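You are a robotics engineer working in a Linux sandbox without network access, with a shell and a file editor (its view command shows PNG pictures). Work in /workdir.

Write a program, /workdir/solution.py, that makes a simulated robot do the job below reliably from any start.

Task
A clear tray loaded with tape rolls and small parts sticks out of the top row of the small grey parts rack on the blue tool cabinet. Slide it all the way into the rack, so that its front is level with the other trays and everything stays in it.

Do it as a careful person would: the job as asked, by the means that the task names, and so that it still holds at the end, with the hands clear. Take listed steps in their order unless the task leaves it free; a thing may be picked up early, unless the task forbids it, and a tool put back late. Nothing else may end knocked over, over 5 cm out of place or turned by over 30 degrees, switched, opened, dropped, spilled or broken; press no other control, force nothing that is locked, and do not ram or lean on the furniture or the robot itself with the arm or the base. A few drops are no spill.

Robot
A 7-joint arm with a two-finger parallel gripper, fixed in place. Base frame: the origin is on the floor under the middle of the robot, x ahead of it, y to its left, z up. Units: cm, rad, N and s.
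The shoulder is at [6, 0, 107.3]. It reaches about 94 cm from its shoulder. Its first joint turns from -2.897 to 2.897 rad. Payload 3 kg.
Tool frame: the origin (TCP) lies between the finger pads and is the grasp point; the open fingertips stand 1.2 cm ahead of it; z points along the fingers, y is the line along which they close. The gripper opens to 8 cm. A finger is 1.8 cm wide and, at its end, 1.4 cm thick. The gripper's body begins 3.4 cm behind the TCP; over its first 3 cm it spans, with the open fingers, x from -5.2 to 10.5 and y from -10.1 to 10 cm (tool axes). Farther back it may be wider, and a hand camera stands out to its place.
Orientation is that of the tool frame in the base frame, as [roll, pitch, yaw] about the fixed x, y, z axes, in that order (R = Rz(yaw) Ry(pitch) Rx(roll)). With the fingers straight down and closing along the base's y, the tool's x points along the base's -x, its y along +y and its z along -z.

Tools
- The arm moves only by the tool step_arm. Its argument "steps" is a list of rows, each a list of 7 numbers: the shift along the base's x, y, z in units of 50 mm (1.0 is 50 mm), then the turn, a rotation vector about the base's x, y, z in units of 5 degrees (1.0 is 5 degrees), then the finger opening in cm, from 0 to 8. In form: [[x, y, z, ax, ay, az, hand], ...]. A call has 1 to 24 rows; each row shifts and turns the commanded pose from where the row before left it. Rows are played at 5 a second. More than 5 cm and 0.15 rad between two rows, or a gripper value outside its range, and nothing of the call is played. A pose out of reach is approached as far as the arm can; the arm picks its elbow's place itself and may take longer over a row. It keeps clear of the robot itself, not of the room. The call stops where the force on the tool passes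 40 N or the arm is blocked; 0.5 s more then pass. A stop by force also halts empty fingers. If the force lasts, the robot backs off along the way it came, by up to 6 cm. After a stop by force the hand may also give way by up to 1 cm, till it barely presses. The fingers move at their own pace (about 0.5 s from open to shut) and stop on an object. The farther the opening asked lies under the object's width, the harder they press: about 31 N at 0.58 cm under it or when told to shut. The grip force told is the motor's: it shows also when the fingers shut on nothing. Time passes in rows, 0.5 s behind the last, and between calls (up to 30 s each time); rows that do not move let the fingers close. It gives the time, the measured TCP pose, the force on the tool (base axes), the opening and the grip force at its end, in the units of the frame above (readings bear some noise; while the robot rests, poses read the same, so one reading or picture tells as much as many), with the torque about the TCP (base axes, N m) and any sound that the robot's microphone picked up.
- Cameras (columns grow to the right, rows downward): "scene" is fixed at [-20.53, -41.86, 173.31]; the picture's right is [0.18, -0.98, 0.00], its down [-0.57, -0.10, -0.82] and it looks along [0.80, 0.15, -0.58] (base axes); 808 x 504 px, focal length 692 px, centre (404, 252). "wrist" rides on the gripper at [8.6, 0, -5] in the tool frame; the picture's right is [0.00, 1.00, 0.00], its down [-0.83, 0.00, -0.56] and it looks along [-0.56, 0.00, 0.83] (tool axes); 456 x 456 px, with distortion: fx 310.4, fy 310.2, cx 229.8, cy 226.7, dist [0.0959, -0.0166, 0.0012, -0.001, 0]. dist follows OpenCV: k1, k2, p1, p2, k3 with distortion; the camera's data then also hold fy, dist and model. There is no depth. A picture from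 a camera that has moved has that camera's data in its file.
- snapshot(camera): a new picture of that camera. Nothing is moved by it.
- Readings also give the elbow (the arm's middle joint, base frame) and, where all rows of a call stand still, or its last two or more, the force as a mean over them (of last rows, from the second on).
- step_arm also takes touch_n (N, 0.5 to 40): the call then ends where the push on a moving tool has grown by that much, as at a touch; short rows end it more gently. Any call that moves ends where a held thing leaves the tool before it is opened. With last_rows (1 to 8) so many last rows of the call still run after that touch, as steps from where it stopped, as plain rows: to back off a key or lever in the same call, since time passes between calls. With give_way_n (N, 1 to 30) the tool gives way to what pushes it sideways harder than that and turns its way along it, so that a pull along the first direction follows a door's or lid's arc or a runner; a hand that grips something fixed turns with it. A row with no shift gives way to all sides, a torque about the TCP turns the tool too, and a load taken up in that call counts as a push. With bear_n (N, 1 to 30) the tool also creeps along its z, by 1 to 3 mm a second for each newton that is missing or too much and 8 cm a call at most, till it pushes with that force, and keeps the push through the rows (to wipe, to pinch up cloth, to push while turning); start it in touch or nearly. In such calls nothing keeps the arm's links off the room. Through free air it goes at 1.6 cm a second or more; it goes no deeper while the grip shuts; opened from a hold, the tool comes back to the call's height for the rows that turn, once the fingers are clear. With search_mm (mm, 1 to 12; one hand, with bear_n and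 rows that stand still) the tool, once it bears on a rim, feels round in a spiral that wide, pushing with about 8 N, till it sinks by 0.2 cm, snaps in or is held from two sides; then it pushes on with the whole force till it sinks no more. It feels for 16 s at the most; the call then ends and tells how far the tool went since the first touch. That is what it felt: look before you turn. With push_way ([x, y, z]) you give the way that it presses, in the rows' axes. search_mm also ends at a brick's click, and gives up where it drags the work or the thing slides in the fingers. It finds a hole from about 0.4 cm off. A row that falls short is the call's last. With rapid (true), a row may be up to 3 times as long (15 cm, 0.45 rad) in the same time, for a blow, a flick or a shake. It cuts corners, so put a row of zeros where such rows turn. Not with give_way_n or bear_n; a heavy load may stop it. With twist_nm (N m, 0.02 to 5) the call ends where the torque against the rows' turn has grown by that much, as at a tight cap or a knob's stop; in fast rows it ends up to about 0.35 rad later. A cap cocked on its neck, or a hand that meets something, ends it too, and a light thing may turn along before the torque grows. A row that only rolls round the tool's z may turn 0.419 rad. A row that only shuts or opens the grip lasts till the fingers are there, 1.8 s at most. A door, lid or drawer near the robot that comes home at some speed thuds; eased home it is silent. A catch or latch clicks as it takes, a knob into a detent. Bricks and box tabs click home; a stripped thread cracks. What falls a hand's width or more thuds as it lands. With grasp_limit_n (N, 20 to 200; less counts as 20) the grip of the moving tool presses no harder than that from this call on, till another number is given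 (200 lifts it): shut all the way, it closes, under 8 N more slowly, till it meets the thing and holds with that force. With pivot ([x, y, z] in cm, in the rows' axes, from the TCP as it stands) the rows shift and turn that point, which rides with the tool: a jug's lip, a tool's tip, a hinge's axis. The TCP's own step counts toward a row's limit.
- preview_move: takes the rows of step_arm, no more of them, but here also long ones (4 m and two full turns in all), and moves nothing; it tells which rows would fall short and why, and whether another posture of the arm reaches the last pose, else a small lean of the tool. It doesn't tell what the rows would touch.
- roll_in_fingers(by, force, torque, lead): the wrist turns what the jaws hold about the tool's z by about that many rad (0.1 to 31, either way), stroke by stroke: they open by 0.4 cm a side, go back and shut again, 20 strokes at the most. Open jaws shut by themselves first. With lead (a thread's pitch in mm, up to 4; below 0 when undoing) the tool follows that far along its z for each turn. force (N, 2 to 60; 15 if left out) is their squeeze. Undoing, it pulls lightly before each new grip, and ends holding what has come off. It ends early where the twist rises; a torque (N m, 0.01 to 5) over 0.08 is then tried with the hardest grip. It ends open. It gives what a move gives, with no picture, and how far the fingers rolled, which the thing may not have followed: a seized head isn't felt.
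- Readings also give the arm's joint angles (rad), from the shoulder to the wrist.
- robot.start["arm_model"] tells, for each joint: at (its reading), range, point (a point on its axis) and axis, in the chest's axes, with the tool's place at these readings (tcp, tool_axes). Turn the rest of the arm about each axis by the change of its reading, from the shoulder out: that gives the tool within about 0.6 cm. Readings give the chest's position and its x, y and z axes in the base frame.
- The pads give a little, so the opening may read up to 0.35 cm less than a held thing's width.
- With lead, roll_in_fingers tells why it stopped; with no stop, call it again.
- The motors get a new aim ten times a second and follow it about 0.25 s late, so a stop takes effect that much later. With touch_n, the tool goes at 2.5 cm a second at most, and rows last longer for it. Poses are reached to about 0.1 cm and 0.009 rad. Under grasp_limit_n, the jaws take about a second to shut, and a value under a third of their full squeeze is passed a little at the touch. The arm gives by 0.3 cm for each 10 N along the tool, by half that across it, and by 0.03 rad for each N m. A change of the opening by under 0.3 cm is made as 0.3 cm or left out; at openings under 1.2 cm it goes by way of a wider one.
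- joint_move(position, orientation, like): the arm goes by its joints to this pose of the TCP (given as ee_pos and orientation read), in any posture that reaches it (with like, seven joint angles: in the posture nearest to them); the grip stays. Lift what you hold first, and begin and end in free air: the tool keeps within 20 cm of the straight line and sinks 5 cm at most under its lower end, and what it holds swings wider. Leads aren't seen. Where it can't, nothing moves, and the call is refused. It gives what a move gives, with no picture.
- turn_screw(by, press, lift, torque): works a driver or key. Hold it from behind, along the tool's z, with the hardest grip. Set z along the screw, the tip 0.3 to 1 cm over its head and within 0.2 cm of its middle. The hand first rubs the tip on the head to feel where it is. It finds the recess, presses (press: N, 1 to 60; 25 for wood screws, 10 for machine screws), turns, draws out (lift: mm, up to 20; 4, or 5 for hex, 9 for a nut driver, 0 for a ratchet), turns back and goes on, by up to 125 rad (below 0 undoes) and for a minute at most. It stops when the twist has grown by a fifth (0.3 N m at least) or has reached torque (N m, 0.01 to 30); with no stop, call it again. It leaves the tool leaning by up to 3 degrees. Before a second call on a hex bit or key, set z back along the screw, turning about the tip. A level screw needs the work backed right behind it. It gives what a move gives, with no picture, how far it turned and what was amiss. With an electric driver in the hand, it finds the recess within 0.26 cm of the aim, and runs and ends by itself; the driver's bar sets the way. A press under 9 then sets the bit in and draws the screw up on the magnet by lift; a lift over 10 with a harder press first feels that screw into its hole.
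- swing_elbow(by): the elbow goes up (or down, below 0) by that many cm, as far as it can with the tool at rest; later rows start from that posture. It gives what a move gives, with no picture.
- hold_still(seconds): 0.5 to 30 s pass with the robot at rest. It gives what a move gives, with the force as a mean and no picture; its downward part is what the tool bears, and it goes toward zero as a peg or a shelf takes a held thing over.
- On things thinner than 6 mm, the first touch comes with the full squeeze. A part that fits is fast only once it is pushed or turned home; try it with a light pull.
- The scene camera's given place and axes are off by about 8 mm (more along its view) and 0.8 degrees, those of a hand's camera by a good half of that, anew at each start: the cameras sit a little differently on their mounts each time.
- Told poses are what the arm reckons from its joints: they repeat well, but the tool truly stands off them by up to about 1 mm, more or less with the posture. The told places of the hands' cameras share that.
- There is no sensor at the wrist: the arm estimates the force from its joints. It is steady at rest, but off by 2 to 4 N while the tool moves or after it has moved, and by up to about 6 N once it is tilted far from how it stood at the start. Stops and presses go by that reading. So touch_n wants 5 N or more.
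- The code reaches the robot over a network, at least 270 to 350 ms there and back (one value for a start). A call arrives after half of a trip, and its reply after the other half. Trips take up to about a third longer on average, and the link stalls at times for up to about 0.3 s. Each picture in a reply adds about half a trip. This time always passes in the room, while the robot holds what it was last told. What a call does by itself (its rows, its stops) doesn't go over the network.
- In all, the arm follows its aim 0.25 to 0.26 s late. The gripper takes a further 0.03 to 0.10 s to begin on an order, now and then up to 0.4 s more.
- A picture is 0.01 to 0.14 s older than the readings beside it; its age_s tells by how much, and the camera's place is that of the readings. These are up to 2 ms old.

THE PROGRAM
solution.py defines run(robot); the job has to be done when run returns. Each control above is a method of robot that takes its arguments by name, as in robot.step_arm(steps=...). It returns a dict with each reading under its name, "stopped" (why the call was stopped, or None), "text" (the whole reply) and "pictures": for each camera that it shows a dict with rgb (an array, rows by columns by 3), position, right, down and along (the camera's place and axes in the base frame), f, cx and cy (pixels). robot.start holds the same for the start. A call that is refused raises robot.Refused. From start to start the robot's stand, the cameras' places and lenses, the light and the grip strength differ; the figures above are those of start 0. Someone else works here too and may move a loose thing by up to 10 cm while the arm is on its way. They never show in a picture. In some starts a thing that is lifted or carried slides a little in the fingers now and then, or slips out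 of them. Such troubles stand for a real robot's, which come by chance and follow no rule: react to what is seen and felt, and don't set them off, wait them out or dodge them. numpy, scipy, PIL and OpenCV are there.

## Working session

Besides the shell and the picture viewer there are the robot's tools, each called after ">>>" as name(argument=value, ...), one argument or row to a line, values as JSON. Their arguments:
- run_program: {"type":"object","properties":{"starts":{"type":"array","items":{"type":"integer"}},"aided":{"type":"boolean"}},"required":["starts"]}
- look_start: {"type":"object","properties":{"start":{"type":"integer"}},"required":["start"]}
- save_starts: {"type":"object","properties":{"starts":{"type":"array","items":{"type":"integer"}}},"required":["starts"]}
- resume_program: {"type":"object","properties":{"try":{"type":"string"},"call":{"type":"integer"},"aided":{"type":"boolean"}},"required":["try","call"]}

Start 0 reads:
time: 0.0
ee_pos: [35.54, -14.16, 137.26]
orientation: [3.141, 0.0, -3.141]
ft_force: [0.0, 0.0, 0.0]
wrist_torque: [0.0, 0.0, 0.0]
finger_gap: 8.0
grasp_force: 0.1
joint angles: [-0.227, -0.578, -0.127, 1.829, -0.073, 1.885, -0.356]
elbow: [-4.3, 1.31, 138.18]
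chest position: [-0.0, 0.0, 107.31]
chest axes: [[1.0, 0.0, 0.0], [0.0, 1.0, 0.0], [0.0, 0.0, 1.0]]
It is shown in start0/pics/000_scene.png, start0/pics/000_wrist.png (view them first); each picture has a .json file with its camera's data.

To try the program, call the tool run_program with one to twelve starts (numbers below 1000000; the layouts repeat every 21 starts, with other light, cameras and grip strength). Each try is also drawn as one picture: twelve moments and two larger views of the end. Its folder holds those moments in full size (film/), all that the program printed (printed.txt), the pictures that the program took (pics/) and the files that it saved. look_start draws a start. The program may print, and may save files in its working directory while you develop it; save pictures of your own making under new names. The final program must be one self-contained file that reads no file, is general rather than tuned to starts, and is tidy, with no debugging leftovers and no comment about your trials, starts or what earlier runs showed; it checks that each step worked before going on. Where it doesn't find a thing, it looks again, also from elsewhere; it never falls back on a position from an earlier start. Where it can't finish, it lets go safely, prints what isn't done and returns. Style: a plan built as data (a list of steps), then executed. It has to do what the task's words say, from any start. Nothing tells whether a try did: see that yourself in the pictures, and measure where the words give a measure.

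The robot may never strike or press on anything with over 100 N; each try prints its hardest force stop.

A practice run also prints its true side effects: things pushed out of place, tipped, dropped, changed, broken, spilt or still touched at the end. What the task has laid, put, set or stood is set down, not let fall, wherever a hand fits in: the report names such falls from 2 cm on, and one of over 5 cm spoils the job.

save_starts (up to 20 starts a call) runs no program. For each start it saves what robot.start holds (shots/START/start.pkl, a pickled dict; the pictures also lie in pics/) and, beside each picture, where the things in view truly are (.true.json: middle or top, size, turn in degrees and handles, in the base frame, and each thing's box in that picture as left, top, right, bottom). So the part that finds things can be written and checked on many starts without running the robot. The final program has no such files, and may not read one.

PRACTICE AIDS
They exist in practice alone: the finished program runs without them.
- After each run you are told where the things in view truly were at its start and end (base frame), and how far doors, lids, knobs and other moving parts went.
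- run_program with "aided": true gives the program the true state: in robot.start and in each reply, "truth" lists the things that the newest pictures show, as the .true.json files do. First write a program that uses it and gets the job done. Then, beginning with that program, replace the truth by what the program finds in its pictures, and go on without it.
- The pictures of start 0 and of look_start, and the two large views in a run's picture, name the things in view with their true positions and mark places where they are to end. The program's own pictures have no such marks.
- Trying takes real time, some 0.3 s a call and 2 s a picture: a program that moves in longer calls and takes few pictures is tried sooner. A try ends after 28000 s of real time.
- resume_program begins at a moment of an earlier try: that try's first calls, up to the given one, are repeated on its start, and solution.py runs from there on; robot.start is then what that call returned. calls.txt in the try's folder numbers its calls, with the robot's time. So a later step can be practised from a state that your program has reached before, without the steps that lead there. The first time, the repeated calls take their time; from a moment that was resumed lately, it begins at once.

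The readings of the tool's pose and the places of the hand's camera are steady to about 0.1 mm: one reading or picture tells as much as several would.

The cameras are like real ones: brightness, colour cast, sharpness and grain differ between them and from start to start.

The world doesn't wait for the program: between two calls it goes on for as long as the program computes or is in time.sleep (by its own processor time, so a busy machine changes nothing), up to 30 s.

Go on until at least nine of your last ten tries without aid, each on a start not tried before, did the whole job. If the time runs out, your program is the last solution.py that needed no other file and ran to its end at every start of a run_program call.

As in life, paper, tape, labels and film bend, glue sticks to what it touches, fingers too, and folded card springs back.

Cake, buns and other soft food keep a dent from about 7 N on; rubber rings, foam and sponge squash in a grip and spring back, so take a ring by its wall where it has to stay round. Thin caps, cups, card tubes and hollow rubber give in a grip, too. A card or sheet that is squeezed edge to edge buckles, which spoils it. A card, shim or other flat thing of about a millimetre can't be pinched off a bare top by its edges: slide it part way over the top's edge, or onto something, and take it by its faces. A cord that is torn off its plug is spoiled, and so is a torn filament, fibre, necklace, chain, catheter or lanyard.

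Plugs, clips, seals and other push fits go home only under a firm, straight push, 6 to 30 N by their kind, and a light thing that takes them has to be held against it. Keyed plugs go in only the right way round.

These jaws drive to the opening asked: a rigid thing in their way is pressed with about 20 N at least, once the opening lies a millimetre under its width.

View /workdir/start0/pics/000_scene.png

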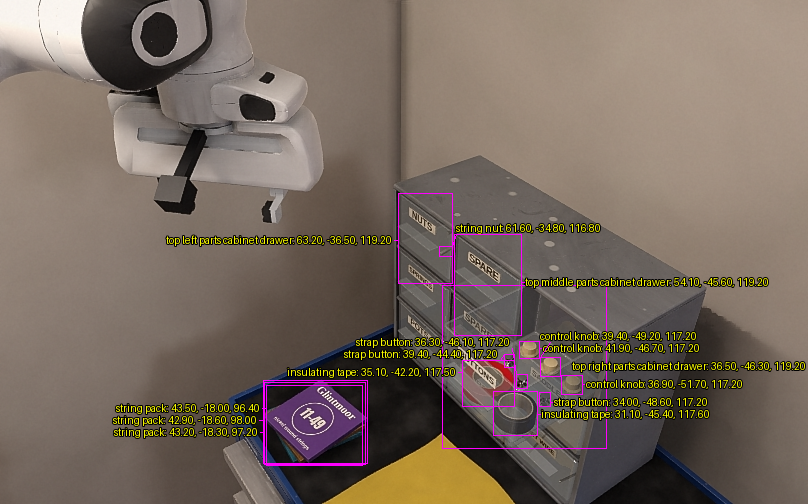

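View /workdir/start0/pics/000_wrist.png

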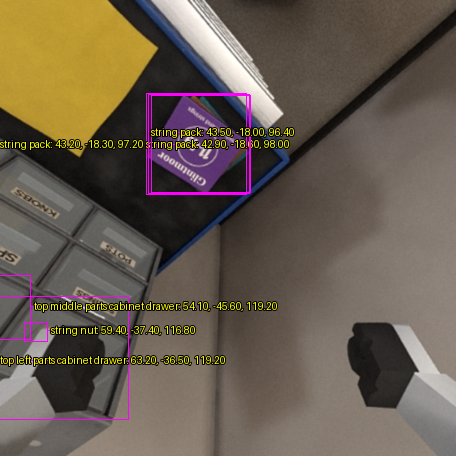

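```bash
cd /workdir; ls -laR . | head -50; cat start0/pics/*.json; nproc; python3 -V; python3 -c "import cv2, scipy, numpy; print(cv2.__version__, scipy.__version__, numpy.__version__)"
```

```text
.:
total 16
drwxr-xr-x  4 agent agent 4096 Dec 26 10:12 .
drwxr-xr-x 22 root  root  4096 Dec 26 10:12 ..
drwxr-xr-x  2 agent agent 4096 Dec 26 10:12 pics
drwxr-xr-x  3 agent agent 4096 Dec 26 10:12 start0

./pics:
total 8
drwxr-xr-x 2 agent agent 4096 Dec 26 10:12 .
drwxr-xr-x 4 agent agent 4096 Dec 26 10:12 ..

./start0:
total 12
drwxr-xr-x 3 agent agent 4096 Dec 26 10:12 .
drwxr-xr-x 4 agent agent 4096 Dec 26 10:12 ..
drwxr-xr-x 2 agent agent 4096 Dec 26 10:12 pics

./start0/pics:
total 792
drwxr-xr-x 2 agent agent   4096 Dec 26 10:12 .
drwxr-xr-x 3 agent agent   4096 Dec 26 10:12 ..
-rw-r--r-- 1 agent agent    197 Jan  1  1970 000_scene.json
-rw-r--r-- 1 agent agent 501706 Jan  1  1970 000_scene.png
-rw-r--r-- 1 agent agent    271 Jan  1  1970 000_wrist.json
-rw-r--r-- 1 agent agent 287532 Jan  1  1970 000_wrist.png
{"position": [-20.53, -41.86, 173.31], "right": [0.181, -0.9835, 0.0], "down": [-0.5695, -0.1048, -0.8153], "along": [0.8018, 0.1476, -0.5791], "f": 692.4, "cx": 404.0, "cy": 252.0, "age_s": 0.099}{"position": [26.92, -14.19, 142.26], "right": [0.0016, 1.0, 0.0016], "down": [0.8273, -0.0023, 0.5617], "along": [0.5617, 0.0005, -0.8273], "f": 310.4, "cx": 229.8, "cy": 226.7, "fy": 310.2, "dist": [0.0959, -0.0166, 0.0012, -0.001, 0], "model": "radial", "age_s": 0.04}2
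Python 3.13.15
4.12.0 1.16.1 2.3.5
```

>>> save_starts(
  starts=[0,1,2,3,4,5,6,7,8,9,10,11,12,13,14,15,16,17,18,19],
)

```text
shots/0: start.pkl, pics/000_scene.true.json, pics/000_wrist.true.json
shots/1: start.pkl, pics/000_scene.true.json, pics/000_wrist.true.json
shots/2: start.pkl, pics/000_scene.true.json, pics/000_wrist.true.json
shots/3: start.pkl, pics/000_scene.true.json, pics/000_wrist.true.json
shots/4: start.pkl, pics/000_scene.true.json, pics/000_wrist.true.json
shots/5: start.pkl, pics/000_scene.true.json, pics/000_wrist.true.json
shots/6: start.pkl, pics/000_scene.true.json, pics/000_wrist.true.json
shots/7: start.pkl, pics/000_scene.true.json, pics/000_wrist.true.json
shots/8: start.pkl, pics/000_scene.true.json, pics/000_wrist.true.json
shots/9: start.pkl, pics/000_scene.true.json, pics/000_wrist.true.json
shots/10: start.pkl, pics/000_scene.true.json, pics/000_wrist.true.json
shots/11: start.pkl, pics/000_scene.true.json, pics/000_wrist.true.json
shots/12: start.pkl, pics/000_scene.true.json, pics/000_wrist.true.json
shots/13: start.pkl, pics/000_scene.true.json, pics/000_wrist.true.json
shots/14: start.pkl, pics/000_scene.true.json, pics/000_wrist.true.json
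shots/15: start.pkl, pics/000_scene.true.json, pics/000_wrist.true.json
shots/16: start.pkl, pics/000_scene.true.json, pics/000_wrist.true.json
shots/17: start.pkl, pics/000_scene.true.json, pics/000_wrist.true.json
shots/18: start.pkl, pics/000_scene.true.json, pics/000_wrist.true.json
shots/19: start.pkl, pics/000_scene.true.json, pics/000_wrist.true.json
```

```bash
cd /workdir; ls shots/0 shots/0/pics; cat shots/0/pics/000_scene.true.json; python3 -c "
import pickle
d=pickle.load(open('shots/0/start.pkl','rb'))
for k,v in d.items():
    if k=='pictures':
        for c,p in v.items(): print(c,{a:(b if a!='rgb' else b.shape) for a,b in p.items()})
    else: print(k,v)
"
```

```text
shots/0:
pics
start.pkl

shots/0/pics:
000_scene.json
000_scene.png
000_scene.true.json
000_wrist.json
000_wrist.png
000_wrist.true.json
{"time_s": 0.0, "things": [{"name": "top right parts cabinet drawer", "centre": [36.5, -46.3, 119.2], "handles": [[30.6, -40.4, 121.1]], "moves": "slides", "axis": [-0.71, 0.71, 0.0], "now": 12.0, "shut_open": [0.0, 12.5], "box": [442, 285, 606, 448]}, {"name": "insulating tape", "centre": [35.1, -42.2, 117.5], "size": [5.7, 5.7, 1.6], "yaw": -135.0, "tilt": 0, "foot_top_z": [116.6, 118.3], "box": [462, 360, 514, 406]}, {"name": "strap button", "centre": [39.4, -44.4, 117.2], "size": [1.2, 1.2, 1.1], "yaw": -140.0, "tilt": 0, "foot_top_z": [116.6, 117.7], "box": [504, 354, 514, 367]}, {"name": "insulating tape", "centre": [31.1, -45.4, 117.6], "size": [4.6, 4.6, 1.9], "yaw": -135.0, "tilt": 0, "foot_top_z": [116.6, 118.5], "box": [493, 391, 537, 435]}, {"name": "strap button", "centre": [36.3, -46.1, 117.2], "size": [1.2, 1.2, 1.1], "yaw": -124.0, "tilt": 0, "foot_top_z": [116.6, 117.7], "box": [516, 374, 527, 388]}, {"name": "control knob", "centre": [41.9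, -46.7, 117.2], "size": [2.3, 2.3, 1.1], "yaw": -135.0, "tilt": 0, "foot_top_z": [116.6, 117.7], "box": [519, 341, 539, 358]}, {"name": "string nut", "centre": [59.4, -37.4, 116.8], "size": [0.5, 4.2, 0.4], "yaw": -137.0, "tilt": 0, "foot_top_z": [116.6, 117.0]}, {"name": "string nut", "centre": [61.6, -34.8, 116.8], "size": [0.5, 4.2, 0.4], "yaw": -125.0, "tilt": 0, "foot_top_z": [116.6, 117.0], "box": [439, 246, 452, 256]}, {"name": "top left parts cabinet drawer", "centre": [63.2, -36.5, 119.2], "handles": [[57.4, -30.6, 121.1]], "moves": "slides", "axis": [-0.71, 0.71, 0.0], "now": 0.0, "shut_open": [0.0, 12.5], "box": [398, 193, 452, 283]}, {"name": "strap button", "centre": [34.0, -48.6, 117.2], "size": [1.2, 1.2, 1.1], "yaw": -134.0, "tilt": 0, "foot_top_z": [116.6, 117.7], "box": [539, 392, 550, 406]}, {"name": "string pack", "centre": [42.9, -18.6, 98.0], "size": [10.5, 10.5, 0.8], "yaw": -126.0, "tilt": 0, "foot_top_z": [97.6, 98.4], "box": [263, 380, 367, 463]}, {"name": "control knob", "centre": [39.4, -49.2, 117.2], "size": [2.3, 2.3, 1.1], "yaw": -135.0, "tilt": 0, "foot_top_z": [116.6, 117.7], "box": [540, 357, 560, 376]}, {"name": "top middle parts cabinet drawer", "centre": [54.1, -45.6, 119.2], "handles": [[48.2, -39.7, 121.1]], "moves": "slides", "axis": [-0.71, 0.71, 0.0], "now": 0.0, "shut_open": [0.0, 12.5], "box": [454, 234, 521, 335]}, {"name": "string pack", "centre": [43.2, -18.3, 97.2], "size": [10.5, 10.5, 0.8], "yaw": -133.0, "tilt": 0, "foot_top_z": [96.8, 97.6], "box": [264, 382, 365, 464]}, {"name": "string pack", "centre": [43.5, -18.0, 96.4], "size": [10.5, 10.5, 0.8], "yaw": -140.0, "tilt": 0, "foot_top_z": [96.0, 96.8], "box": [266, 385, 362, 465]}, {"name": "control knob", "centre": [36.9, -51.7, 117.2], "size": [2.3, 2.3, 1.1], "yaw":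 -135.0, "tilt": 0, "foot_top_z": [116.6, 117.7], "box": [561, 375, 582, 394]}]}stopped None
text time: 0.0
ee_pos: [35.54, -14.16, 137.26]
orientation: [3.141, 0.0, -3.141]
ft_force: [0.0, 0.0, 0.0]
wrist_torque: [0.0, 0.0, 0.0]
finger_gap: 8.0
grasp_force: 0.1
joint angles: [-0.227, -0.578, -0.127, 1.829, -0.073, 1.885, -0.356]
elbow: [-4.3, 1.31, 138.18]
chest position: [-0.0, 0.0, 107.31]
chest axes: [[1.0, 0.0, 0.0], [0.0, 1.0, 0.0], [0.0, 0.0, 1.0]]
time 0.0
ee_pos [35.54, -14.16, 137.26]
orientation [3.141, 0.0, -3.141]
ft_force [0.0, 0.0, 0.0]
wrist_torque [0.0, 0.0, 0.0]
finger_gap 8.0
grasp_force 0.1
joint angles [-0.227, -0.578, -0.127, 1.829, -0.073, 1.885, -0.356]
elbow [-4.3, 1.31, 138.18]
chest position [-0.0, 0.0, 107.31]
chest axes [[1.0, 0.0, 0.0], [0.0, 1.0, 0.0], [0.0, 0.0, 1.0]]
scene {'position': array([-20.53, -41.86, 173.31]), 'right': array([ 0.181 , -0.9835,  0.    ]), 'down': array([-0.5695, -0.1048, -0.8153]), 'along': array([ 0.8018,  0.1476, -0.5791]), 'f': 692.4, 'cx': 404.0, 'cy': 252.0, 'age_s': 0.099, 'rgb': (504, 808, 3)}
wrist {'position': array([ 26.92, -14.19, 142.26]), 'right': array([0.0016, 1.    , 0.0016]), 'down': array([ 0.8273, -0.0023,  0.5617]), 'along': array([ 5.617e-01,  5.000e-04, -8.273e-01]), 'f': 310.4, 'cx': 229.8, 'cy': 226.7, 'fy': 310.2, 'dist': array([ 0.0959, -0.0166,  0.0012, -0.001 ,  0.    ]), 'model': 'radial', 'age_s': 0.04, 'rgb': (456, 456, 3)}
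arm_model {'at': [-0.22602, -0.57683, -0.12776, 1.82876, -0.07295, 1.88478, -0.3557], 'range': [[-2.86234, 2.86234], [-1.72788, 1.72788], [-2.86234, 2.86234], [0.10472, 3.03687], [-2.86234, 2.86234], [-0.57596, 3.12414], [-3.64774, 2.07694]], 'point': [[6.0, 0.0, 0.0], [6.0, 0.0, 0.0], [-10.8, 3.86, 26.49], [-4.35, 1.3, 30.95], [27.29, -11.11, 50.65], [27.29, -11.11, 50.65], [35.54, -14.17, 39.95]], 'axis': [[0.0, 0.0, 1.0], [0.2242, 0.9745, 0.0], [-0.5315, 0.1223, 0.8382], [0.3265, 0.9427, 0.0695], [0.8914, -0.3315, 0.3092], [0.3485, 0.9373, 0.0002], [0.0003, 0.0, -1.0]], 'slides': [False, False, False, False, False, False, False], 'tcp': [35.54, -14.17, 29.95], 'tool_axes': [[-1.0, 0.0003, -0.0003], [0.0003, 1.0, 0.0], [0.0003, 0.0, -1.0]]}
```

```bash
cd /workdir; mkdir -p dev; cat > dev/mont.py <<'E'
import pickle, numpy as np, cv2, sys
ims=[];ws=[]
for s in range(20):
    d=pickle.load(open(f'shots/{s}/start.pkl','rb'))
    im=d['pictures']['scene']['rgb'][:,:,::-1].copy()
    cv2.putText(im,str(s),(10,490),0,1.2,(0,255,0),2)
    ims.append(im)
    im=d['pictures']['wrist']['rgb'][:,:,::-1].copy()
    cv2.putText(im,str(s),(10,440),0,1.2,(0,255,0),2)
    ws.append(im)
    print(s,d['ee_pos'],d['orientation'],d['pictures']['scene']['position'],d['pictures']['scene']['along'],d['pictures']['scene']['f'],ims[-1].shape,ws[-1].shape)
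for k in range(0,20,4):
    a=ims[k:k+4]
    cv2.imwrite(f'dev/m{k//4}.png',np.vstack([np.hstack(a[:2]),np.hstack(a[2:])]))
cv2.imwrite('dev/w.png',cv2.resize(np.vstack([np.hstack(ws[k:k+5]) for k in range(0,20,5)]),None,fx=.75,fy=.75,interpolation=cv2.INTER_AREA))
E
python3 dev/mont.py
```

```text
0 [35.54, -14.16, 137.26] [3.141, 0.0, -3.141] [-20.53 -41.86 173.31] [ 0.8018  0.1476 -0.5791] 692.4 (504, 808, 3) (456, 456, 3)
1 [1.02, 48.5, 138.81] [3.14, 0.0, -3.142] [ 34.31  -2.15 177.94] [-0.4423  0.6624 -0.6046] 692.4 (504, 808, 3) (456, 456, 3)
2 [10.15, 39.79, 138.28] [3.14, 0.0, -3.14] [ 68.41   1.87 172.91] [-0.5018  0.6034 -0.6198] 692.4 (504, 808, 3) (456, 456, 3)
3 [32.28, -21.68, 134.55] [-3.142, 0.0, -3.14] [-11.8  -63.08 174.11] [ 0.6312  0.4556 -0.6277] 692.4 (504, 808, 3) (456, 456, 3)
4 [-1.99, 50.89, 132.12] [-3.141, 0.0, -3.142] [ 54.91   7.91 165.98] [-0.7452  0.4773 -0.4656] 692.4 (504, 808, 3) (456, 456, 3)
5 [11.56, -39.39, 142.49] [-3.141, 0.0, 3.141] [ 62.47 -18.28 180.52] [-0.6154 -0.3361 -0.7129] 692.4 (504, 808, 3) (456, 456, 3)
6 [31.24, -26.39, 139.59] [3.141, 0.0, -3.141] [  1.56 -74.4  176.94] [ 0.4145  0.5964 -0.6874] 692.4 (504, 808, 3) (456, 456, 3)
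7 [-10.33, 54.12, 136.69] [-3.141, 0.0, -3.141] [ 59.16  23.68 166.48] [-0.7953  0.3372 -0.5038] 692.4 (504, 808, 3) (456, 456, 3)
8 [-2.25, -41.01, 141.6] [3.141, 0.002, -3.14] [ 59.98 -30.85 183.8 ] [-0.6317 -0.1591 -0.7587] 692.4 (504, 808, 3) (456, 456, 3)
9 [4.25, -33.33, 143.36] [-3.139, 0.0, -3.141] [ 56.91 -17.7  186.15] [-0.5282 -0.3283 -0.7831] 692.4 (504, 808, 3) (456, 456, 3)
10 [32.79, 24.62, 144.67] [-3.14, 0.0, -3.141] [-33.31  46.31 174.75] [ 0.7808 -0.1241 -0.6123] 692.4 (504, 808, 3) (456, 456, 3)
11 [25.01, -32.49, 140.21] [3.141, 0.0, 3.141] [-12.67 -58.25 183.72] [ 0.5869  0.324  -0.742 ] 692.4 (504, 808, 3) (456, 456, 3)
12 [4.3, -47.36, 134.4] [-3.141, 0.005, -3.142] [ 70.63 -18.27 170.78] [-0.7192 -0.307  -0.6233] 692.4 (504, 808, 3) (456, 456, 3)
13 [-9.43, 54.16, 135.29] [-3.142, 0.0, -3.141] [ 57.16  27.95 171.5 ] [-0.7828  0.1825 -0.595 ] 692.4 (504, 808, 3) (456, 456, 3)
14 [30.77, -21.22, 143.16] [-3.142, 0.0, 3.142] [-12.53 -58.88 180.27] [ 0.6259  0.3578 -0.6929] 692.4 (504, 808, 3) (456, 456, 3)
15 [29.6, 32.44, 136.87] [3.142, 0.0, 3.141] [-21.08  23.74 185.39] [ 0.5616  0.2593 -0.7858] 692.4 (504, 808, 3) (456, 456, 3)
16 [44.17, -20.06, 140.1] [3.141, 0.0, 3.141] [-16.55 -47.67 179.95] [ 0.7149  0.1921 -0.6723] 692.4 (504, 808, 3) (456, 456, 3)
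17 [-8.11, -40.19, 139.04] [3.14, 0.0, -3.141] [ 61.54 -25.29 180.83] [-0.656  -0.2523 -0.7113] 692.4 (504, 808, 3) (456, 456, 3)
18 [16.02, -37.82, 143.74] [3.14, 0.0, -3.142] [ 63.62 -22.16 182.92] [-0.6099 -0.2669 -0.7462] 692.4 (504, 808, 3) (456, 456, 3)
19 [33.77, -26.45, 140.85] [-3.141, 0.0, -3.141] [ -1.27 -63.45 186.07] [ 0.4449  0.4202 -0.7909] 692.4 (504, 808, 3) (456, 456, 3)
```

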